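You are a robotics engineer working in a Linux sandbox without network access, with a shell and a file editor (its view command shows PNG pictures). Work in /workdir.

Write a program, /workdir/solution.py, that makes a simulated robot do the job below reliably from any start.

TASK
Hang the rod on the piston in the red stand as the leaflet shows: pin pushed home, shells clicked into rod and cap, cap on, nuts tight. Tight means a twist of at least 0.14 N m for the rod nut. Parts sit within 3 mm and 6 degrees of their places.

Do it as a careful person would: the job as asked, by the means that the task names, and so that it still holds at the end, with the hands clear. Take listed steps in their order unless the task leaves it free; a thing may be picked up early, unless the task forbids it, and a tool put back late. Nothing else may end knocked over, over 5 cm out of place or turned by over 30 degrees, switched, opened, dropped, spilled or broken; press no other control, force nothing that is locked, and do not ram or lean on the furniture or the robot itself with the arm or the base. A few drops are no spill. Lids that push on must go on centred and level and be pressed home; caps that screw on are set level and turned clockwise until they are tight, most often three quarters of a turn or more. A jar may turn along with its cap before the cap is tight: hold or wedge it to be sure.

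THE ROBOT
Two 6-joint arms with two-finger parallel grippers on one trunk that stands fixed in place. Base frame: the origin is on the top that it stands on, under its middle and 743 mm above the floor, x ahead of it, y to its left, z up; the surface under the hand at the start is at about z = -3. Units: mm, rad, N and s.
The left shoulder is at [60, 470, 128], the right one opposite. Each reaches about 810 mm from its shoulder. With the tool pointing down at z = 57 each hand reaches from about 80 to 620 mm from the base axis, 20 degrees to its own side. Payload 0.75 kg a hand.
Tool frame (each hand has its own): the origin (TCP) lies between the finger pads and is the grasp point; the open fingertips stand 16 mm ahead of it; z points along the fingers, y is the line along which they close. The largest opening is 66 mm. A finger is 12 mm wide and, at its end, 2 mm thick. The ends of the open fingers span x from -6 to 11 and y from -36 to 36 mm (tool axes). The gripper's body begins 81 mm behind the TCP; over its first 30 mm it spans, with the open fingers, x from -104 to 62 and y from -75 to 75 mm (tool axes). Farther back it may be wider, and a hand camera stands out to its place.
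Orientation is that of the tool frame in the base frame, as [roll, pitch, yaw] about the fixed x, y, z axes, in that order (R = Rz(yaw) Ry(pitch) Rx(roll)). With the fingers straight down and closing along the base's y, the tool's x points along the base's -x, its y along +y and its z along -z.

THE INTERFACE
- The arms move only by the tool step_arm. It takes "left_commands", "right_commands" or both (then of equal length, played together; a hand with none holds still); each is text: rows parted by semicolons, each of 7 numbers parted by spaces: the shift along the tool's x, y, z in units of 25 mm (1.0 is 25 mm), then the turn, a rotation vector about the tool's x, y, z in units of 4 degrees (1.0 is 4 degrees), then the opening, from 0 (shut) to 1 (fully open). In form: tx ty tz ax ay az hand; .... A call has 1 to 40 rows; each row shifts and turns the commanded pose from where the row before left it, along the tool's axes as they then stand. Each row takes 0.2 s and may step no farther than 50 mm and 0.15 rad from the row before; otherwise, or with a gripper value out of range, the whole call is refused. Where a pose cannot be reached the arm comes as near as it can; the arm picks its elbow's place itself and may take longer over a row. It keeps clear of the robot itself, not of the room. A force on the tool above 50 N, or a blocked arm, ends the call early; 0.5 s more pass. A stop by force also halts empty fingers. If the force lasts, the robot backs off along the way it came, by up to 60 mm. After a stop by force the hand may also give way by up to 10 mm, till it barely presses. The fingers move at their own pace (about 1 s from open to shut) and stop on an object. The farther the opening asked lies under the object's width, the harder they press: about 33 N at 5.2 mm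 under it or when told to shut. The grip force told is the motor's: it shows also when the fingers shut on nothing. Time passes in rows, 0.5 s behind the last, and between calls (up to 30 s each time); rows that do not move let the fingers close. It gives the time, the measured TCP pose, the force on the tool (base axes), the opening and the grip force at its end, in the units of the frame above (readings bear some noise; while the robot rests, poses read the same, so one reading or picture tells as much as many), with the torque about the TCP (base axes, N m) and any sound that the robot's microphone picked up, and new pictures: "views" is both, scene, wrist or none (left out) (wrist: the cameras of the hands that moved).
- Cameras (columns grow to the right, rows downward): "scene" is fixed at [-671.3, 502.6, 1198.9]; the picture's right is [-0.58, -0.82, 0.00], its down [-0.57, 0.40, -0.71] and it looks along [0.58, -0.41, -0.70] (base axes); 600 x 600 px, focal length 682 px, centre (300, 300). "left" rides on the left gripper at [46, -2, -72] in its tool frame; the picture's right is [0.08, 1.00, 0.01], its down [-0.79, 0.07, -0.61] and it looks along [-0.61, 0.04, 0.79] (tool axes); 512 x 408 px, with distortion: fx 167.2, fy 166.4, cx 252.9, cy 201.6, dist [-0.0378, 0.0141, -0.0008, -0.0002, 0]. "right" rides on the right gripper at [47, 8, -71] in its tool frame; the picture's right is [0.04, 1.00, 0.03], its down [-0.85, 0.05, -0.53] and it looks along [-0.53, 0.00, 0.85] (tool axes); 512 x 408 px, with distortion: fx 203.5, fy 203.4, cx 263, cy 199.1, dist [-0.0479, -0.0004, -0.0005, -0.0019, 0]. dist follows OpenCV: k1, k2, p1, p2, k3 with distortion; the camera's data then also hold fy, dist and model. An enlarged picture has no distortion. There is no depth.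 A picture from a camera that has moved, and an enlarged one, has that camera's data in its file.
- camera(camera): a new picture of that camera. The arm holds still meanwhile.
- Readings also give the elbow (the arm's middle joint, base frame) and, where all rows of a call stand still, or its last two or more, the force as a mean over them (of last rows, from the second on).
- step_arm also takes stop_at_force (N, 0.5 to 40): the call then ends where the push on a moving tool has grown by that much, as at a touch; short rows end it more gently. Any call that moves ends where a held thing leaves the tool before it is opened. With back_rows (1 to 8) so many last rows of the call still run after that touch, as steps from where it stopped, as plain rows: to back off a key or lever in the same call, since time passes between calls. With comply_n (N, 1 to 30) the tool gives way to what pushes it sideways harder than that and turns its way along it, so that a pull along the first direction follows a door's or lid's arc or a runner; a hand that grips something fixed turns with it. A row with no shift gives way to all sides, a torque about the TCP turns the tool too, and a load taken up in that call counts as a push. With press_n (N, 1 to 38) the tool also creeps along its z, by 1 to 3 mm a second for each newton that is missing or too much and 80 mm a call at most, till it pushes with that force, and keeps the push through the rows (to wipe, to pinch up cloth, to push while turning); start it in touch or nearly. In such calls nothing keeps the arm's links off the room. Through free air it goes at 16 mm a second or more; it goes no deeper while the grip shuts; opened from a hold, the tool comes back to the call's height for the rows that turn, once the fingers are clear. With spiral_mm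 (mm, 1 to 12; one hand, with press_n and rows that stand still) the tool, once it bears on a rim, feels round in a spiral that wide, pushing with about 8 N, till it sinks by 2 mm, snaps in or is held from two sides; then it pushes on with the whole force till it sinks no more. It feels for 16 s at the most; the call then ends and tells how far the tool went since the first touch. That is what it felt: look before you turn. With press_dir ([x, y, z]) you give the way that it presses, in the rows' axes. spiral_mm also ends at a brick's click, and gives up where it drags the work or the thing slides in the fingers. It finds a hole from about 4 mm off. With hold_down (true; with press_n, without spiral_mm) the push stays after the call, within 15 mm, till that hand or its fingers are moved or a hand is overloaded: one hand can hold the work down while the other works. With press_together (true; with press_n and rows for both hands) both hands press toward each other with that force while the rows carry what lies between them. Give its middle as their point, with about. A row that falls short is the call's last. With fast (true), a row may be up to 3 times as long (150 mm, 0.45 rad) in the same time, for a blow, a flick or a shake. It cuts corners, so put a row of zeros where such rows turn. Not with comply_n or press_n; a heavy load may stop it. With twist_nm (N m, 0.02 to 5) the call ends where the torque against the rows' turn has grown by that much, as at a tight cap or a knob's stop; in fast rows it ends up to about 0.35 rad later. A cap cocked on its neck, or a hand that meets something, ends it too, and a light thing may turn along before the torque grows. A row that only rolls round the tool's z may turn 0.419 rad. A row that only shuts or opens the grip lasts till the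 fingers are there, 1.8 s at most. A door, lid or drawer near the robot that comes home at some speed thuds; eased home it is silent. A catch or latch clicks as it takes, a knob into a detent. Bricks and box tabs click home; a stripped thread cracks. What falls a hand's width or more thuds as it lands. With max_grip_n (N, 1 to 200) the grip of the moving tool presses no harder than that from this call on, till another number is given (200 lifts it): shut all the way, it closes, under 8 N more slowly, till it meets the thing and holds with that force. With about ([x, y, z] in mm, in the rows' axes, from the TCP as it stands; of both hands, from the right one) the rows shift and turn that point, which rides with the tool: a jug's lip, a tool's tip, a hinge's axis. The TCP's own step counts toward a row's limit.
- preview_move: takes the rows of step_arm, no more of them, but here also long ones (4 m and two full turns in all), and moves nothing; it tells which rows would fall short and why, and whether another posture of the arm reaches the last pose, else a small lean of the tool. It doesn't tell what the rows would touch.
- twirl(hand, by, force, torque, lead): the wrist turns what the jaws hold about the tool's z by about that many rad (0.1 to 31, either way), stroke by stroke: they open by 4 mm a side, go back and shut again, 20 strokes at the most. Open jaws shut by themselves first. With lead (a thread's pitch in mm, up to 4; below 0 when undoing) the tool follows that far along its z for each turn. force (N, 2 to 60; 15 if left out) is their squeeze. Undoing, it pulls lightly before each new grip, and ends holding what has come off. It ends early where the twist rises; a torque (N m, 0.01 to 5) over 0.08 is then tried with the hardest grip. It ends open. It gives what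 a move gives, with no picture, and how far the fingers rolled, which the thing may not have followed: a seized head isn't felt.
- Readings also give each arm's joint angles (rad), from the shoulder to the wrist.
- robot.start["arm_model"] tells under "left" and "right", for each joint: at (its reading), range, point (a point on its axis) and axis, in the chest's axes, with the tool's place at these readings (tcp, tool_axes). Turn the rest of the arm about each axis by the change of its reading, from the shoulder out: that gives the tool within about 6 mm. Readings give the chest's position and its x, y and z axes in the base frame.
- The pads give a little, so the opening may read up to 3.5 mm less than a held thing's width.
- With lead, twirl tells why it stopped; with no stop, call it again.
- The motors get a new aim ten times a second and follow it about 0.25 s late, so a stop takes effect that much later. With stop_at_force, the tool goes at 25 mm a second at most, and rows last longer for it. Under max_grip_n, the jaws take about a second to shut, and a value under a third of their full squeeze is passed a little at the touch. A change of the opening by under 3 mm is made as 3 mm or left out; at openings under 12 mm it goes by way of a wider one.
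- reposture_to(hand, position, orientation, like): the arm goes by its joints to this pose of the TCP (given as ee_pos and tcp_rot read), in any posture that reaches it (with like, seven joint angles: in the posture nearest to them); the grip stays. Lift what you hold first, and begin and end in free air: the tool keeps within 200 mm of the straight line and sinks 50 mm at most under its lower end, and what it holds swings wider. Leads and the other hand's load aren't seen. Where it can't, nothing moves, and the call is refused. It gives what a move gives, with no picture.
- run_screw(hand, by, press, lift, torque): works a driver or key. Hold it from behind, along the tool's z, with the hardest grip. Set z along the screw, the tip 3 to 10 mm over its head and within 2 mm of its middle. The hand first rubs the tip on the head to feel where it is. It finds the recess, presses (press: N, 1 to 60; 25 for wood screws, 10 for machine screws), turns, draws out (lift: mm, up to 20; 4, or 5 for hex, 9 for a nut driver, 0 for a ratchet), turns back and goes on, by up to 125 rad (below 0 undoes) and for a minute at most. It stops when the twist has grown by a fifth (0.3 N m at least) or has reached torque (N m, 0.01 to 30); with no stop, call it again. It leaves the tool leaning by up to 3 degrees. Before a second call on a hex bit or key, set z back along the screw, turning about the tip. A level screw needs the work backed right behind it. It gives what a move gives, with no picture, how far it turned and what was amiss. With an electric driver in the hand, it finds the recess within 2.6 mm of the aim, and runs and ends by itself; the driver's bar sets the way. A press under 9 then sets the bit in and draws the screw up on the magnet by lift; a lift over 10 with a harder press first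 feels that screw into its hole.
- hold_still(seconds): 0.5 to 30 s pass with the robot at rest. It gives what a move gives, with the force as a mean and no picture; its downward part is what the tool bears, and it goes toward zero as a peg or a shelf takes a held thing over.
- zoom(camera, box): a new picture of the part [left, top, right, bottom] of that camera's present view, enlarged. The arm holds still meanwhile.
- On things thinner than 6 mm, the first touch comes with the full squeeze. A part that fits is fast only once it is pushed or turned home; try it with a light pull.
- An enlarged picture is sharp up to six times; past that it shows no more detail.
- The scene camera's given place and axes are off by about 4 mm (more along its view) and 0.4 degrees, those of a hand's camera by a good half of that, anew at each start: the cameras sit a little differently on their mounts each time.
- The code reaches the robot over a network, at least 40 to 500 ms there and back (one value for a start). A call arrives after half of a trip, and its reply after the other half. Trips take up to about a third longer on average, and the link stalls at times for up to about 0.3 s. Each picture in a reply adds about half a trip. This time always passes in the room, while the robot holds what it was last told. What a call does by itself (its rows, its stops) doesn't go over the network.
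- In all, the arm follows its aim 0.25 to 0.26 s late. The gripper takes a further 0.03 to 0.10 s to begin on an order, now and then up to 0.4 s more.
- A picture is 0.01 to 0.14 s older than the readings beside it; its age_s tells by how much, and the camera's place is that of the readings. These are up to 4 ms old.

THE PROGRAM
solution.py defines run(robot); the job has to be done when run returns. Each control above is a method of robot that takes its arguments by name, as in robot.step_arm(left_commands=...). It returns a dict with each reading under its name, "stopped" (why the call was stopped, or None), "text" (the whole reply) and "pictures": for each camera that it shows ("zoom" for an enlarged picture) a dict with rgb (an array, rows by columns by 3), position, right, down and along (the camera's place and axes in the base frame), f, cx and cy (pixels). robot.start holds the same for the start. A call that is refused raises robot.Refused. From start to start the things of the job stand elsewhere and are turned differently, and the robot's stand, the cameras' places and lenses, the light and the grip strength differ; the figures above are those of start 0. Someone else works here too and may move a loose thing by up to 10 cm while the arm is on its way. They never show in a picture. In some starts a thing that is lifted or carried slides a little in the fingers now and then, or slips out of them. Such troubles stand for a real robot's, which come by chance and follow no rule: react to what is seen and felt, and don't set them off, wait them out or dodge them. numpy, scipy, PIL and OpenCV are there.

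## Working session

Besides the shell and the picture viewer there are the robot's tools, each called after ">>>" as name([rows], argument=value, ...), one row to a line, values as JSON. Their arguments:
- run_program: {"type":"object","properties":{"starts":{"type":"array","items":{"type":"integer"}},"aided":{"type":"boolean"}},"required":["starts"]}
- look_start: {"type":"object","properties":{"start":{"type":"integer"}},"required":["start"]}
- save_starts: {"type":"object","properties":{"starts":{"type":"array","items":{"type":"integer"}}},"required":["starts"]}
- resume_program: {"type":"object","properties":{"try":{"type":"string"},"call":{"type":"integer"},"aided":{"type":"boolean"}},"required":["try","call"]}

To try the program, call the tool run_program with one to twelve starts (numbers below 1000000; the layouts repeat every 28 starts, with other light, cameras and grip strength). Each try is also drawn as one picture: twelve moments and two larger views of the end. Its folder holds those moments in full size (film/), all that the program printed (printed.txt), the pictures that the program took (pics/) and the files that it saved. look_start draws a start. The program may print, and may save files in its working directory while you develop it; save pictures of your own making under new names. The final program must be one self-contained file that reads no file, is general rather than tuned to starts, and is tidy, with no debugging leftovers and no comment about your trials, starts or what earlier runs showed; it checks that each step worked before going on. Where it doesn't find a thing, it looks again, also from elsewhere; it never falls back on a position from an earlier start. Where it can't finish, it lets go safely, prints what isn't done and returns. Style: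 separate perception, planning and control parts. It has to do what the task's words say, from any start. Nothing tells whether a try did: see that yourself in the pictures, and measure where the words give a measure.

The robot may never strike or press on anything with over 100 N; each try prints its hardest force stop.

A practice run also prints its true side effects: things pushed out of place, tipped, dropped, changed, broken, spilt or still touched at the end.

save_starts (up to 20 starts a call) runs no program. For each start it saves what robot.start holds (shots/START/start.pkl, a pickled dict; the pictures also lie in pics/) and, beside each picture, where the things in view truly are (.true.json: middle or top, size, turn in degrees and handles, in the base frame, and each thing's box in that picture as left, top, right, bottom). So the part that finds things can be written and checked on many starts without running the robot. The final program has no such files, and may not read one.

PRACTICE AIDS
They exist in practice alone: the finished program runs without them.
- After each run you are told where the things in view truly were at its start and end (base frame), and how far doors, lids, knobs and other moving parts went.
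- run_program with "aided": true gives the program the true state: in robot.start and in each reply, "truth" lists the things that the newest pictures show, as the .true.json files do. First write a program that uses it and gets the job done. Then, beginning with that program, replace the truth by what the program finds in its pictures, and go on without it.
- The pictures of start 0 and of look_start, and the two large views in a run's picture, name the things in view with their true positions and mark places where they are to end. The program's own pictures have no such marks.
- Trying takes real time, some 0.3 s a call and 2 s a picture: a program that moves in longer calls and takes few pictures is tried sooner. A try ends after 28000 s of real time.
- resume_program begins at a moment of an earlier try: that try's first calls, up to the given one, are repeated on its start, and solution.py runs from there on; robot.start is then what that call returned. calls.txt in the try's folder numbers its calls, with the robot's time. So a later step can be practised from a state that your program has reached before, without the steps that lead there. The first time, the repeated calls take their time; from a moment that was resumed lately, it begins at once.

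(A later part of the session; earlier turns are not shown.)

```bash
cd /workdir; cat src/23_grasps.py src/24_planner.py
```

```text
SPARE = 6  # mm between each open finger and a part, as a rule
Grasp = namedtuple('Grasp', 'T width cost spare', defaults=[SPARE])  # T: the tool's pose in the part's frame


def pinches(part, point, approach, closing, width, cost=0., spare=SPARE):
    """The two grasps that put the fingertips at a point of a part, given for size 1."""
    return [Grasp(frame(approach, side * closing, np.array(point) * part.size) @ shift(-TIP),
                  width * part.size, cost, spare) for side in (1, -1)]


def all_round(part, grasps):
    """The grasps, on every side on which the part is the same."""
    return [grasp._replace(T=twin @ grasp.T) for grasp in grasps for twin in part.twins]


def leaning(axis, degrees):
    """Straight down, but turned about an axis."""
    return rot(axis, degrees * DEG) @ -EZ


def fitting_grasps(part):
    """Grasps with which a part can be put in its place."""
    if part.name == 'rod':
        groups = [pinches(part, (0, 0, 94), leaning(0, lean), EX, 20.8, lean / 40) for lean in (0, 15, 30)]
    elif part.name == 'pin':
        groups = [pinches(part, 4 * leaning(1, -lean) - 9 * EX, leaning(1, -lean), EY, 2 * PIN_RADIUS, lean / 60)
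                  for lean in (0, 10, 20, 30)]
    elif part.name == 'shell':
        groups = [pinches(part, (0, 20.5, -7.5), leaning(0, lean), EX, 19, abs(lean) / 20) for lean in (0, 20, -20, 40)]
        groups += [pinches(part, 22.7 * leaning(0, lean), leaning(0, lean), EX, 19, 7 + lean / 10) for lean in (0, 20)]
    elif part.name == 'cap':
        groups = [pinches(part, -24 * EZ, -leaning(0, lean), EX, 20.9, lean / 30) for lean in (0, 20)]
    else:
        groups = [pinches(part, 5.2 * EZ, leaning(0, lean), EX, 12.3, lean / 3, 4.5) for lean in range(0, 25, 6)]
    return sum(groups, [])


def lifting_grasps(part):
    """Further grasps, good for passing a part to the other hand or for putting it down anew."""
    if part.name == 'rod':
        groups = [pinches(part, (-3, 0, 72), leaning(1, 90 + lean), EY, 25.7, abs(lean) / 30) for lean in (0, 20, -15)]
    elif part.name == 'pin':
        groups = [pinches(part, 4 * leaning(1, lean) + 9 * EX, leaning(1, lean), EY, 2 * PIN_RADIUS, cost)
                  for lean, cost in ((15, 0), (30, 0), (45, 1))]
    elif part.name == 'shell':
        groups = [pinches(part, (x, 0, z), leaning(1, lean), EY, 2 * SHELL_RADIUS, 1.)
                  for lean, x, z in ((0, 0, -7), (45, -3.5, -6), (90, -6, -3), (135, -2, -5.5))]
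        groups += [pinches(part, (-2, 0, -21.75), -EX, EZ, 2.6, 2.), pinches(part, (0, 21.5, -4), -EZ, EY, 2.4, 3.)]
    elif part.name == 'cap':
        groups = [pinches(part, (0, 27, -17), leaning(0, lean), EX, 20.7, abs(lean) / 60) for lean in (0, -20, -40, 20)]
        groups += [pinches(part, (-5, 30 * side, -11.8), -EX, EZ, LUG_HEIGHT, 1.) for side in (1, -1)]
    else:
        groups = [pinches(part, 6.5 * EZ + 2.5 * leaning(1, lean), leaning(1, lean), EY, 14.6, 2.) for lean in (45, 90, 135)]
        groups += [pinches(part, 4.5 * EZ, R @ leaning(0, lean), R[:, 0], 13.8, lean / 30, 4)
                   for lean in (15, 30, 45, 55) for R in (rot(2, angle * DEG) for angle in (0, 15, 30, 45))]
    return sum(groups, [])


def skirt_grasps(piston, width):
    """Grasps of the piston's skirt in which fingers that are so far apart keep clear of its rim and its bosses."""
    fingers = np.vstack([finger_solid(side, width, 1.5).edges[:, 0] for side in (-1, 1)])
    groups = [pinches(piston, R @ (0, 35.5, 59.5), R @ leaning(1, lean), R[:, 1], 6)
              for lean in range(-60, 61, 10) for R in (rot(2, angle * DEG) for angle in range(-24, 25, 8))]
    return [grasp for grasp in sum(groups, []) if not piston.shape.holds(apply(raised(grasp.T, -1.5), fingers)).any()]


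def hooks(nut):
    """Tool poses, in a nut's frame, in which a corner of the shut fingers dips into its hole."""
    return [shift((NUT_HEIGHT * nut.size - 2) * EZ) @ turn(2, angle * DEG) @ turn(0, tilt * DEG)
            @ frame(leaning(1, side * lean), EY) @ shift(-TIP + 5 * side * EX)
            for angle in range(0, 360, 15) for tilt in (0, 25, -25) for lean in (20, 35) for side in (1, -1)]


def backed(T, distance):
    """A tool pose drawn back along the fingers."""
    return T @ shift(-distance * EZ)


def raised(T, height):
    return shift(height * EZ) @ T


def screwed(T, angle):
    """A nut's pose after a clockwise turn on its thread."""
    return T @ pose(rot(2, -angle), -angle / (2 * np.pi) * PITCH * EZ)
Goal = namedtuple('Goal', 'path bases')  # the poses that a part passes on its way in, and what it may touch
Move = namedtuple('Move', 'cost arm grasp path q')  # path: the part's poses; q: the joints where the move begins


def cheapest(moves, count=1):
    return sorted((move for move in moves if move.q is not None), key=lambda move: move.cost)[:count]


def total(moves):
    return sum(move.cost for move in moves) if moves else np.inf


def from_above(T, height, bases=()):
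    return Goal([raised(T, height), raised(T, height / 2), T], list(bases))


class Planner:
    """Chooses hands and grasps. A plan is a list of moves; it is empty when there is no way."""

    STANDOFF = 60  # mm from which a hand comes straight at a part
    LIFT = 18  # mm by which the fingers leave a nut between two strokes
    FAIR = 14  # the cost of a plan that needs no alternative

    def __init__(self, cell):
        self.cell = cell
        self.random = np.random.default_rng(2)

    @staticmethod
    def lowest(tool, grasp):
        """The height of the fingers' lowest point."""
        return placed(tool, finger_balls(grasp.width))[:, 2].min()

    def takes(self, arm, part, grasps):
        """The ways to pick a part up, best first. A part that is in a hand already stays as it is."""
        if self.cell.holder(part):
            return [Move(0., arm, grasp, [], arm.q) for grasp in grasps
                    if arm.held is part and np.allclose(grasp.T, arm.grasp.T)]
        space, moves = self.cell.space(arm, [part], alone=True), []
        floor = apply(part.T, part.shape.edges[:, 0])[:, 2].min()
        for grasp in grasps:
            T = part.T @ grasp.T
            if T[2, 2] < -0.5 and self.lowest(T, grasp) > floor - 1:
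                poses = [backed(T, self.STANDOFF), backed(T, 15), T, raised(T, self.STANDOFF)]
                cost, q = space.gripping(grasp.width + 2 * grasp.spare).rate(poses)
                moves.append(Move(cost + grasp.cost + 3 * abs(T[2, 1]), arm, grasp, [part.T], q))
        return cheapest(moves, None)

    def puts(self, arm, part, grasps, goal):
        """For each grasp the best way to bring a part to its goal, best first."""
        space, moves = self.cell.space(arm, goal.bases, alone=True, without=part), []
        for grasp in grasps:
            loaded = space.gripping(grasp.width + grasp.spare, apply(inv(grasp.T), part.outline))
            options = []
            for path in (np.array(goal.path) @ twin for twin in part.twins):
                tools = list(path @ grasp.T)
                if tools[-1][2, 2] < 0 and self.lowest(tools[-1], grasp) > self.cell.bench.z - 1:
                    cost, q = loaded.rate(tools + [backed(tools[-1], 25)])
                    options.append(Move(cost + grasp.cost, arm, grasp, path, q))
            moves += [best._replace(grasp=grasp._replace(T=twin @ grasp.T), path=best.path @ inv(twin))
                      for best in cheapest(options) for twin in part.twins]
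        return cheapest(moves, None)

    def put_cost(self, part, goal):
        """How hard it is for the better hand to fit a part, however it came by it."""
        return min(total(self.puts(arm, part, fitting_grasps(part), goal)[:1]) for arm in self.cell.arms)

    def poke(self, poses, way, width, touching):
        """The best way for either hand to press with its fingertips in one of some (cost, tool pose)."""
        moves = []
        for arm in self.cell.arms:
            space = self.cell.space(arm, touching, alone=True).gripping(width)
            for extra, T in poses:
                path = [shift(way) @ T, T]
                cost, q = space.rate([backed(path[0], 15), *path])
                moves.append(Move(cost + extra + 0.002 * gap(arm.pose(), T)[0], arm, None, path, q))
        return cheapest(moves)

    def stroke(self, arms, nut, touching):
        """The grip from which one of some hands can turn a nut farthest."""
        moves = []
        for arm, grasp in itertools.product(arms, fitting_grasps(nut)):
            space = self.cell.space(arm, touching, alone=True).gripping(grasp.width)
            path = [nut.T @ turn(2, -angle * DEG) for angle in range(0, 720, 15)]
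            costs, joints = zip(*[space.rate([backed(T @ grasp.T, self.LIFT), T @ grasp.T]) for T in path[:24]] * 2)
            for first in (i for i in range(0, 24, 4) if joints[i] is not None):
                end = first + 1
                while end <= first + 20 and costs[end] < self.FAIR and norm(joints[end] - joints[end - 1]) < 0.8:
                    end += 1
                cost = np.mean(costs[first:end]) + costs[first] + 60 / (end - first - 0.9)
                moves.append(Move(cost + grasp.cost, arm, grasp, path[first:end], joints[first]))
        return cheapest(moves)

    def swivel(self, piston, angle):
        """The grip from which a hand can turn the piston farthest toward an angle; a half turn may go either way."""
        moves, width = [], 6 * piston.size + 2 * SPARE
        ways = [way for way in (angle, angle - np.sign(angle) * 2 * np.pi) if abs(way) < 3.4]
        for arm in self.cell.arms:
            space = self.cell.space(arm, [piston], alone=True).gripping(width)
            for grasp, way in itertools.product(all_round(piston, skirt_grasps(piston, width)), ways):
                path = [piston.T @ turn(2, a) for a in np.linspace(0, way, int(abs(way) / 0.1) + 2)]
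                tools = [backed(piston.T @ grasp.T, distance) for distance in (self.STANDOFF, 20, 0)]
                for count, T in enumerate(path[1:], 1):
                    cost, q = space.rate(tools + [T @ grasp.T, backed(T @ grasp.T, self.STANDOFF)])
                    if q is None:
                        break
                    moves.append(Move(cost + 12 / count, arm, grasp, path[:count + 1], q))
        return cheapest(moves)

    def delivery(self, part, goal, grasps=None):
        """The best way to bring a part to its goal, with one hand if that is good enough."""
        grasps = grasps or fitting_grasps(part)
        plan = self.direct(part, grasps, goal)
        if total(plan) < self.FAIR or part.name in ('shell', 'nut'):
            return plan
        return min(plan, self.passed(part, grasps, goal), key=total)

    def direct(self, part, grasps, goal):
        """The best (take, put) for one hand alone."""
        plans = []
        for arm in self.cell.arms:
            puts = self.puts(arm, part, grasps, goal)
            plans += [[take, put] for take in self.takes(arm, part, [put.grasp for put in puts])
                      for put in puts if put.grasp is take.grasp]
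        return min(plans, key=total, default=[])

    def passed(self, part, grasps, goal):
        """The best (take, give, receive, put) with a pass from hand to hand."""
        pairs = []
        for giver, taker in itertools.permutations(self.cell.arms):
            takes = self.takes(giver, part, [giver.grasp] if giver.held else all_round(part, lifting_grasps(part)))[:12]
            puts = self.puts(taker, part, grasps, goal) if takes else []
            for take, put in itertools.product(takes, puts[::len(puts) // 100 * 2 + 1]):
                room = self.room_between(take, put)
                if room > 4:
                    pairs.append((take.cost + put.cost + 6 * np.exp(-room / 5), take, put))
        pairs.sort(key=lambda pair: pair[0])
        meetings = ((take, self.meeting(part, take, put), put) for _, take, put in pairs[:40])
        return min(itertools.islice(([take, *meeting, put] for take, meeting, put in meetings if meeting), 8),
                   key=total, default=[])

    def room_between(self, *moves):
        """Clearance between two hands on one part."""
        return ball_clearance(*[placed(m.grasp.T, np.vstack([hand_balls(m.arm.cal.seat()),
                                                             finger_balls(m.grasp.width + SPARE)])) for m in moves])

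    def meeting(self, part, give, receive):
        """Where two hands with their grasps on a part can best meet, low over the bare bench: (give, receive)."""
        spaces = [self.cell.space(m.arm, alone=True, without=part).gripping(
            m.grasp.width + 2 * SPARE, apply(inv(m.grasp.T), part.outline)) for m in (give, receive)]
        directions = [m.grasp.T[:3, 2] for m in (give, receive)]
        places = self.random.uniform((120, -200, 110), (450, 200, 330), (300, 3))
        options = []
        for place, room in zip(places, self.cell.room(places, part)):
            wanted = [unit(unit(place - m.arm.kin.shoulder) - 0.8 * EZ + 0.5 * self.random.standard_normal(3))
                      for m in (give, receive)]
            spin = self.random.standard_normal(3)
            T = pose(Rotation.align_vectors([*wanted, spin], [*directions, EX], [1, 1, 0.05])[0].as_matrix(), place)
            T = T @ shift(-part.shape.middle)
            options.append((sum(s.least_strain(T @ m.grasp.T) for s, m in zip(spaces, (give, receive)))
                            + place[2] / 200 + np.interp(room, [0, 60], [1, 0]), T))
        for cost, T in sorted(options, key=lambda option: option[0])[:40]:
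            rated = [s.rate([backed(T @ m.grasp.T, d) for d in order])
                     for s, m, order in zip(spaces, (give, receive), ((0, self.STANDOFF), (self.STANDOFF, 0)))]
            if all(q is not None and s.clearance(q) > 25 for s, (_, q) in zip(spaces, rated)):
                links = [s.body(q)[1] for s, (_, q) in zip(spaces, rated)]
                if ball_clearance(*links) > 60:
                    return [m._replace(cost=cost / 2, path=[T], q=q) for m, (_, q) in zip((give, receive), rated)]
        return []

    def best_take(self, part, grasps):
        return cheapest(sum((self.takes(arm, part, all_round(part, grasps)) for arm in self.cell.arms), []))

    def drag(self, nut):
        """The best way to draw a nut out of a corner; there is none unless that makes it easier to pick up."""
        def take_cost(T):
            with self.cell.supposing(nut, T):
                return total(self.best_take(nut, lifting_grasps(nut)))

        moves, blocks, cost = [], np.array(self.cell.blocks([nut])), take_cost(nut.T)
        for way in (60 * rot(2, angle * DEG)[:, 0] for angle in range(0, 360, 15) if cost > self.FAIR / 2):
            track = np.array([(*(nut.middle() + share * way), 9) for share in (0.25, 0.5, 0.75, 1)])
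            if block_distances(blocks, track).min() > 3:
                onward = take_cost(shift(way) @ nut.T)
                moves += self.poke([(onward, shift(way) @ nut.T @ hook) for hook in hooks(nut)], -way, 0, [nut])
        return cheapest(move for move in moves if move.cost < cost)

    def righting(self, part):
        """The best way to pick a part up so that it can be put on its usual side."""
        return self.best_take(part, [grasp for grasp in lifting_grasps(part) if (part.rests[0] @ grasp.T)[2, 2] < -0.5])

    def detour(self, part, cost_onward):
        """The best way to put a part down on the bare bench, so that the job can go on from there.

        A part that cannot be put on its usual side at once is put on the next one. Returns (cost, plan).
        """
        places = self.random.uniform((60, -380, 0), (480, 380, 0), (400, 3)) + self.cell.bench.z * EZ
        places = places[self.cell.room(places, part) > part.extent / 2 + 15][:40]
        places = sorted(places, key=lambda place: abs(place[1]) + 0.3 * norm(place - part.middle()))
        for rest in part.rests[:2]:
            poses = [pose(rot(2, self.random.uniform(-np.pi, np.pi)), place) @ part.lying(rest) for place in places]
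            plans = (self.delivery(part, from_above(T, 40), fitting_grasps(part) + lifting_grasps(part)) for T in poses)
            options = []
            for plan in itertools.islice(filter(None, plans), 12):
                with self.cell.supposing(part, plan[-1].path[-1]):
                    onward = cost_onward() if rest is part.rests[0] else self.FAIR + total(self.righting(part))
                options.append((max(total(plan), onward) + 0.1 * min(total(plan), onward), plan))
                if sum(cost < self.FAIR for cost, _ in options) == 3:
                    break
            if options:
                return min(options, key=lambda option: option[0])
        return np.inf, []
```

```bash
cd /workdir; cat src/34_handling.py src/32_cell.py
```

```text
class Handler:
    """Picks parts up, passes them from hand to hand and lets them go."""

    def __init__(self, cell):
        self.cell, self.planner, self.scout = cell, Planner(cell), Scout(cell)

    def sight(self, arm, part, spread):
        """Measures a part's pose as this hand sees it."""
        return measure(part, self.cell.pictures(part.corners(), arm), part.T, spread, 0.6).seen_by(0)

    def close_on(self, arm, part, T, grasp):
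        """Shuts the fingers on a part at pose T. Returns the pose into which they have pushed it."""
        tool = T @ grasp.T
        arm.slide(backed(tool, 4), 6)
        arm.settle(backed(tool, 3), tolerance=0.7)
        if part.name == 'nut':
            arm.settle(tool, tolerance=0.4)
        else:
            arm.push(tool, tool[:3, 2], 2.)
        arm.set_fingers(0)
        part.lost = not arm.feels(grasp) and arm.width < grasp.width
        require(arm.feels(grasp), f'the fingers did not close well on the {part.name}')
        off = untwist(shift(-TIP) @ inv(arm.pose()) @ tool @ shift(TIP)) * [1, 0, 1, 0, 1, 0]
        arm.grasp = grasp
        return arm.pose() @ shift(TIP) @ twist(off) @ shift(-TIP) @ inv(grasp.T)

    def approach(self, part, move):
        """Brings the open fingers close to a part, looking at it on the way."""
        arm = move.arm
        self.cell.travel(arm, move.q)
        arm.set_fingers(move.grasp.width + 2 * move.grasp.spare)
        self.cell.take_bearings(arm)
        part.found(self.sight(arm, part, lying_spread(part.T, 3, 6 / part.extent)))
        arm.slide(backed(part.T @ move.grasp.T, 32))
        part.found(self.sight(arm, part, lying_spread(part.T, 1, 2 / part.extent)))

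    def pick(self, part, move):
        arm = move.arm
        self.approach(part, move)
        part.origins.append(part.T)
        arm.carry(part, self.close_on(arm, part, part.T, move.grasp))
        arm.slide(raised(arm.pose(), Planner.STANDOFF - 10), 6)

    def hand_over(self, part, give, receive):
        giver, taker = give.arm, receive.arm
        self.cell.travel(giver, give.q)
        taker.set_fingers(receive.grasp.width + 2 * receive.grasp.spare)
        self.cell.travel(taker, receive.q)
        for arm in (giver, taker):
            self.cell.take_bearings(arm)
        T = self.sight(taker, part, np.repeat([3, 0.06], 3))
        giver.carry(part, T)
        taker.slide(backed(T @ receive.grasp.T, 25))
        T = self.sight(taker, part, np.repeat([1, 0.02], 3))
        taker.carry(part, self.close_on(taker, part, T, receive.grasp))
        self.let_go(giver, Planner.STANDOFF)

    def reach_for(self, poses, way, width, touching):
        """Takes a hand to where it can press in one of some (cost, tool pose). Returns the arm and its way's ends."""
        plan = self.planner.poke(poses, way, width, touching)
        require(plan, f'no hand can get at the {touching[0].name}')
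        _, arm, _, path, q = plan[0]
        arm.set_fingers(width)
        self.cell.travel(arm, q)
        self.cell.take_bearings(arm)
        return (arm, *path)

    def let_go(self, arm, distance=35):
        """Opens the fingers a little and draws them back."""
        self.cell.things()
        arm.carry(None)
        arm.relax()
        if arm.opening == 0:
            arm.set_fingers(arm.width + 2 * (arm.grasp.spare if arm.grasp else SPARE))
        arm.slide(backed(arm.pose(), distance), 6)

    def acquire(self, part, plan):
        """Carries out a plan up to where its last move begins. Returns that move."""
        if not self.cell.holder(part):
            self.pick(part, plan[0])
        if len(plan) > 2:
            self.hand_over(part, *plan[1:3])
        move = plan[-1]
        self.cell.travel(move.arm, move.q)
        self.cell.take_bearings(move.arm)
        require(move.arm.feels(move.grasp), f'the {part.name} has shifted in the fingers')
        return move

    def relocate(self, part, plan):
        """Lays a part down somewhere else."""
        move = self.acquire(part, plan)
        arm, T = move.arm, move.path[-1]
        arm.hover(raised(T, 10), part.shape.middle, EZ)
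        arm.feed(raised(T, -2), part.shape.middle, -EZ, 2)
        self.let_go(arm, Planner.STANDOFF)

    def draw_out(self, nut, move):
        """Hooks the shut fingers into a nut and draws it over the bench."""
        arm, (start, end) = move.arm, move.path
        hook, way = inv(nut.T) @ start, end @ inv(start)
        arm.set_fingers(0)
        self.cell.travel(arm, move.q)
        self.cell.take_bearings(arm)
        nut.found(self.sight(arm, nut, lying_spread(nut.T, 2, 0.2)))
        arm.slide(raised(nut.T @ hook, 6), 4)
        arm.settle(raised(nut.T @ hook, 5), tolerance=0.7)
        arm.push(raised(nut.T @ hook, -3), -EZ, 2)
        nut.found(way @ nut.T)
        arm.bear(arm.line(way @ arm.pose(), 2.5), 3, TIP)
        arm.relax()
        arm.slide(raised(arm.pose(), 35))
        nut.found(self.sight(arm, nut, lying_spread(nut.T, 3, 0.3)))

    def arrange(self, part, cost_onward):
        """Lays a part down anew for as long as that makes it easier to go on."""
        for _ in range(4):
            cost = cost_onward()
            if cost < Planner.FAIR:
                return
            cost_anew, plan = self.planner.detour(part, cost_onward)
            if cost_anew + 2 >= cost:
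                return
            self.relocate(part, plan)

    def fetch(self, part, goal):
        """Brings a part to where its way in begins. Returns the move that puts it in."""
        if part.name == 'nut' and not self.cell.holder(part) and part.T[2, 2] > 0.95:
            for move in self.planner.drag(part):
                self.draw_out(part, move)
        plan = self.planner.delivery(part, goal)
        if total(plan) > Planner.FAIR:
            self.arrange(part, lambda: total(self.planner.delivery(part, goal)))
            plan = self.planner.delivery(part, goal)
        part.lost = not plan and not self.cell.holder(part)
        require(plan, f'no hand can bring the {part.name} to its place')
        return self.acquire(part, plan)

    def put_away(self, arm):
        """Lays down what a hand holds."""
        part = arm.held
        plan = self.planner.detour(part, lambda: 0)[1]
        require(plan, f'there is no place to lay the {part.name} down')
        self.relocate(part, plan)

    def get_clear(self, arm):
        """After trouble: notes whether a hand still holds its part, and draws it back from what it was at."""
        arm.relax()
        if arm.held:
            self.cell.things()
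            arm.held.lost = arm.width < 0.3 * min(arm.grasp.width, 10)
            if arm.held.lost:
                arm.carry(None)
        while arm.held and arm.trail:
            arm.slide(arm.trail.pop(), 5)
        if not arm.held and self.cell.space(arm).clearance(arm.q) < 10:
            self.let_go(arm)
class Cell:
    """The robot and what it knows of its workplace: it looks, and it moves clear of things."""

    # Poses from which the hands' cameras survey the bench: bearing toward the other arm, distance from
    # the shoulder, and the tool's lean outward, lean to the side and roll.
    SURVEY = ((15, 270, 0, 0, 0), (45, 330, 0, -15, 0), (72, 400, 8, 0, 0), (55, 400, 12, 20, 90),
              (35, 400, 18, -20, -90), (60, 330, 25, 0, 130), (65, 220, -8, 10, -45), (80, 190, -10, 0, 20))
    SAFE_HEIGHT = 335

    def __init__(self, robot):
        self.link = Link(robot)
        self.arms = [Arm(self.link, hand) for hand in HANDS]
        self.scene = View(robot.start['pictures']['scene'])
        self.bench, self.kit = Bench(), Kit()
        self.foot = np.eye(4)  # the pose of the mast's foot

    def other(self, arm):
        return self.arms[arm is self.arms[0]]

    def holder(self, part):
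        return next((arm for arm in self.arms if arm.held is part), None)

    @contextlib.contextmanager
    def supposing(self, part, T):
        """Takes a part to lie at pose T, and the hands to be empty, while a plan is made."""
        before = part.T, part.base, [arm.held for arm in self.arms]
        part.T, part.base, (self.arms[0].held, self.arms[1].held) = T, None, (None, None)
        try:
            yield
        finally:
            part.T, part.base, (self.arms[0].held, self.arms[1].held) = before

    def things(self):
        """All that is known to stand on the bench or to be in a hand."""
        for arm in self.arms:
            if arm.held:
                arm.held.T = arm.pose() @ arm.hold
        for part in self.kit.loose:
            if part.base:
                part.T = None if part.base.T is None else part.base.T @ part.seat
        return [p for p in (self.kit.leaflet, *self.kit.fixed, *self.kit.loose) if p.T is not None]

    def blocks(self, apart):
        """Blocks for the robot's body and for all things, apart from some and from what sits on those."""
        things = [p for p in self.things() if p not in apart and not (p.base and p.base in apart)]
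        return robot_blocks(self.foot, [arm.kin.shoulder for arm in self.arms]) + sum(map(part_blocks, things), [])

    def room(self, places, part):
        """How far the bench is free round the spots under some places, for a part to lie there."""
        free = cv2.distanceTransform(grow(grow(self.bench.bare, 12), -12).astype(np.uint8), cv2.DIST_L2, 5)
        column, row = (places[:, :2] - self.bench.CORNER).astype(int).T
        balls = np.array([(x, y, self.bench.z + 10, 0) for x, y, _ in places])
        return np.minimum(free[row, column], block_distances(np.array(self.blocks([part])), balls).min(1))

    def space(self, arm, touching=None, alone=False, without=None):
        """The arm's surroundings; alone takes the other arm to be at home.

        Given things that they are touching, the fingers may come up to these and to the bench.
        """
        other = self.other(arm)
        top = [block(np.eye(4), (-900, -1500, -100), (1500, 1500, self.bench.z))]
        hard = self.blocks([arm.held, without, *(touching or [])]) + (top if touching is None else [])
        balls = Space(other, [], [], None).gripping(other.width).body(other.home if alone else other.q)
        load = apply(arm.hold, arm.held.outline) if arm.held else ()
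        return Space(arm, hard, sum(map(part_blocks, touching or []), top), np.vstack(balls)).gripping(arm.width, load)

    def travel(self, arm, q, room=70):
        """Takes an arm to some joint readings.

        The other arm goes home first if it is empty and leaves no way or less room than this; with None, it stays.
        """
        other, space, route = self.other(arm), self.space(arm), None
        if norm(q - arm.q) < 0.01:
            return
        if room and not other.held and norm(other.q - other.home) > 0.1:
            if ball_clearance(np.vstack(space.body(q)), space.balls) > room:
                with contextlib.suppress(Failed):
                    route = space.route(arm.q, q)
            if route is None:
                self.travel(other, other.home, None)
        arm.trail, arm.goal = [], q
        arm.traverse(eased(route or self.space(arm).route(arm.q, q)))

    def blockers(self, looker, *posture):
        """The bodies that may stand in a camera's way, as (shape, pose); posture is the looker's joints and width."""
        bodies = [(p.shape, p.T) for p in self.things()] + [(MAST, self.foot @ MAST_POSE), (MAST_FOOT, self.foot)]
        for arm in self.arms:
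            q, width = posture if posture and arm is looker else (arm.q, arm.width)
            T, points = arm.cal.chain(q)
            bodies += [(FINGERS[side], T @ shift(side * width / 2 * EY)) for side in (-1, 1)]
            bodies += [(LINK, frame(points[i + 1] - points[i], rot(2, q[0])[:, 1], points[i])) for i in (1, 2)]
            if arm is not looker:
                bodies += [(PALM, T), (HAND_CAMERA, arm.camera())]
        return bodies

    def aimed(self, arm, T=None):
        """The whole view of a hand's camera, or of the scene camera, without a new picture."""
        view = copy.copy(arm.lens if arm else self.scene)
        view.T = T if T is not None else arm.camera() if arm else self.scene.T
        return view

    def picture(self, arm, points=None):
        """A new view from a hand's camera, or from the scene camera, enlarged round some points."""
        camera, whole = arm.hand if arm else 'scene', self.aimed(arm)
        if points is None:
            view = View(self.link.call('camera', camera=camera)['pictures'][camera], whole.T)
        else:
            view = View(self.link.call('zoom', camera=camera, box=whole.box(points))['pictures']['zoom'], whole.T)
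        view.blockers = self.blockers(arm)
        return view

    def sees(self, arm, point):
        """Whether a point lies near enough in front of a hand's camera."""
        view = self.aimed(arm)
        return view.holds(view.project(point)) and norm(view.T[:3, 3] - point) < 420

    def pictures(self, points, first=None):
        """Enlarged views of some points from all cameras that face them, beginning with one hand's."""
        middle = points.mean(0)
        arms = [arm for arm in sorted(self.arms, key=lambda arm: arm is not first) if arm is first or self.sees(arm, middle)]
        return [self.picture(arm, points + 8 * unit(points - middle)) for arm in (*arms, None)]

    def take_bearings(self, arm):
        """Improves an arm's calibration by what its camera sees of the bench."""
        view = self.picture(arm)
        information = self.bench.locate(view, 12)
        if information is not None:
            arm.cal.learn(arm.cal.camera_misfit(arm.q, view.T, information))

    def rise(self, arm):
        """Lifts a hand straight up to where nothing on the bench can be in its way."""
        if arm.q[2] < arm.kin.low[2]:
            arm.bend_elbow()
        T = arm.pose()
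        for lean in np.arange(0, 60, 10) * DEG:
            heading = rot(2, arm.q[0])
            up = pose(heading @ rot(1, -lean) @ heading.T @ T[:3, :3], [*T[:2, 3], max(T[2, 3], self.SAFE_HEIGHT)])
            q = arm.cal.reading(up)
            if q is not None:
                return arm.follow(eased([arm.q, q]))
        raise Failed(f'the {arm.hand} arm cannot rise')

    def find_fingertips(self, arm):
        """Learns how the camera sits on the hand from where it sees the fingers."""
        sights = []
        for width in (25, 45, MAX_WIDTH):
            arm.set_fingers(width)
            view = self.picture(arm, apply(arm.pose(), corners((-15, -width / 2 - 14, 0), (15, width / 2 + 14, 20))))
            view.T, view.blockers = arm.cal.seat(), []
            sights.append((Shape(*[finger_solid(side, arm.width) for side in (-1, 1)]), [view]))
        tip = TIP
        for doubt in (2.5, 0.7):
            fits = [Fit(*sight, shift(tip - TIP), [doubt] * 3 + [0.004] * 3, 0.05, TIP) for sight in sights]
            tip = np.median([apply(fit.T, TIP) for fit in fits], axis=0)
        if np.median([fit.score for fit in fits]) > 0.2:
            arm.cal.learn(arm.cal.fingertip_misfit(apply(inv(arm.cal.seat()), tip)))

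    def survey_poses(self, arm):
        inward = -np.sign(arm.kin.shoulder[1])
        for bearing, distance, lean, side, roll in self.SURVEY:
            heading = rot(2, inward * bearing * DEG)
            R = heading @ rot(1, np.pi - lean * DEG) @ rot(0, inward * side * DEG) @ rot(2, inward * roll * DEG)
            q = arm.kin.ik(pose(R, [*(arm.kin.shoulder + distance * heading[:, 0])[:2], self.SAFE_HEIGHT + 10]))
            if arm.kin.within_limits(q):
                yield q

    def survey(self, arm):
        """Shows the bench to a hand's camera from several poses. Returns (joints, view, information) for each."""
        sightings = []
        for i, q in enumerate(self.survey_poses(arm)):
            arm.follow(eased([arm.q, q]))
            if i == 1:
                self.find_fingertips(arm)
            view = self.picture(arm)
            information = self.bench.locate(view, 110)
            if information is not None and np.all(np.less(gap(view.T, view.told), (100, 0.25))):
                sightings.append((arm.q, view, information))
                self.bench.views.append(view)
        arm.follow(eased([arm.q, arm.home]))
        if len(sightings) < 3:
            raise Failed(f'the {arm.hand} camera does not find itself on the bench')
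        return sightings

    def calibrate(self):
        """Maps the bench and learns the arms' errors on it."""
        for arm in self.arms:
            self.rise(arm)
            arm.follow(eased([arm.q, arm.home + [0.5 * np.sign(arm.kin.shoulder[1]), 0, 0, 0, 0, 0]]))
        self.bench = Bench()
        for x, y in itertools.product((90, 370), (-370, -70, 230)):
            self.bench.views.append(self.picture(None, corners((x - 140, y - 150, 0), (x + 140, y + 150, 0))))
        tiles = len(self.bench.views)
        self.bench.redraw()
        sightings = {arm.cal: self.survey(arm) for arm in self.arms}
        for _ in range(2):
            self.bench.adjust(tiles)
        tie_bench_to_arms(self.bench, sightings)
        self.bench.redraw()
        self.scene.T = self.bench.views[0].T
        self.find_mast()

    def find_mast(self):
        for doubt in (6, 2):
            self.foot = Fit(MAST_FOOT, self.bench.views, self.foot, [doubt, doubt, doubt / 2, 0.001, 0.001, 0.005], 0.5).T

    def viewpoints(self, arm, point, distance, elevation, space):
        """Reachable (cost, joints) from which a hand's camera faces a point, best across the scene camera's view."""
        random = np.random.default_rng(int(self.link.readings['t']))
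        aim = inv(arm.cal.seat() @ frame(arm.cal.seat()[2, :3] - 0.17 * arm.cal.seat()[0, :3], EY))
        across = unit(np.cross(EZ, self.scene.T[:3, 3] - point))
        options = []
        for _ in range(900):
            higher, further = random.normal(0, 0.25), random.uniform(1, 1.8)
            direction = rot(2, random.uniform(-np.pi, np.pi)) @ rot(1, -elevation - higher)[:, 0]
            T = frame(-direction, random.standard_normal(3), point + direction * distance * further) @ aim
            options.append((2 * abs(higher) + 1.5 * further - 1.5 * abs(direction @ across) + space.least_strain(T), T))
        for cost, T in sorted(options, key=lambda option: option[0])[:120]:
            q = space.rate([T])[1]
            if q is not None and space.clearance(q) > 22:
                yield cost + 0.05 * np.abs(q - arm.q).sum() + (q[4] * arm.q[4] < 0), q

    def face(self, arm, parts, point, distance=150, elevation=0.6, avoid=()):
        """Brings a hand's camera to where it sees some parts well, and tells whether it could.

        Given poses to avoid, it keeps out of the way of the other hand, which is about to take those.
        """
        other, space = self.other(arm), self.space(arm).gripping(MAX_WIDTH)
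        for q in (other.cal.reading(T, np.sign(other.q[4])) for T in avoid):
            space.balls = space.balls if q is None else np.vstack([space.balls, *self.space(other).body(q)])
        options = []
        for cost, q in itertools.islice(self.viewpoints(arm, point, distance, elevation, space), 12):
            view = self.aimed(arm, arm.cal.tool(q) @ arm.cal.seat())
            view.blockers = self.blockers(arm, q, MAX_WIDTH)
            for part in parts:
                seen = apply(part.T, part.shape.seen(view, part.T, 2000)[0])
                cost -= 3 / len(parts) * np.log(1 + np.sum(norm(seen - point) < distance / 3))
            options.append((cost, q))
        for _, q in sorted(options, key=lambda option: option[0])[:3]:
            with contextlib.suppress(Failed):
                self.travel(arm, q, None)
                arm.set_fingers(MAX_WIDTH)
                self.take_bearings(arm)
                return True
        return False

    def look_at(self, parts, point):
        """Has the nearer free hand face a point of some parts, and tells whether one could."""
        arms = sorted(self.arms, key=lambda arm: norm(arm.pose()[:3, 3] - point))
        return any(self.face(arm, parts, point) for arm in arms if not arm.held)

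    def expose(self, part, point):
        """Has a hand face a point of a part, unless the cameras see enough of that part already."""
        shown = 0
        for arm in (None, *[arm for arm in self.arms if self.sees(arm, point)]):
            view = self.aimed(arm)
            view.blockers = self.blockers(arm)
            shown += len(part.shape.seen(view, part.T)[0])
        if shown <= 70:
            self.look_at([part], point)
```

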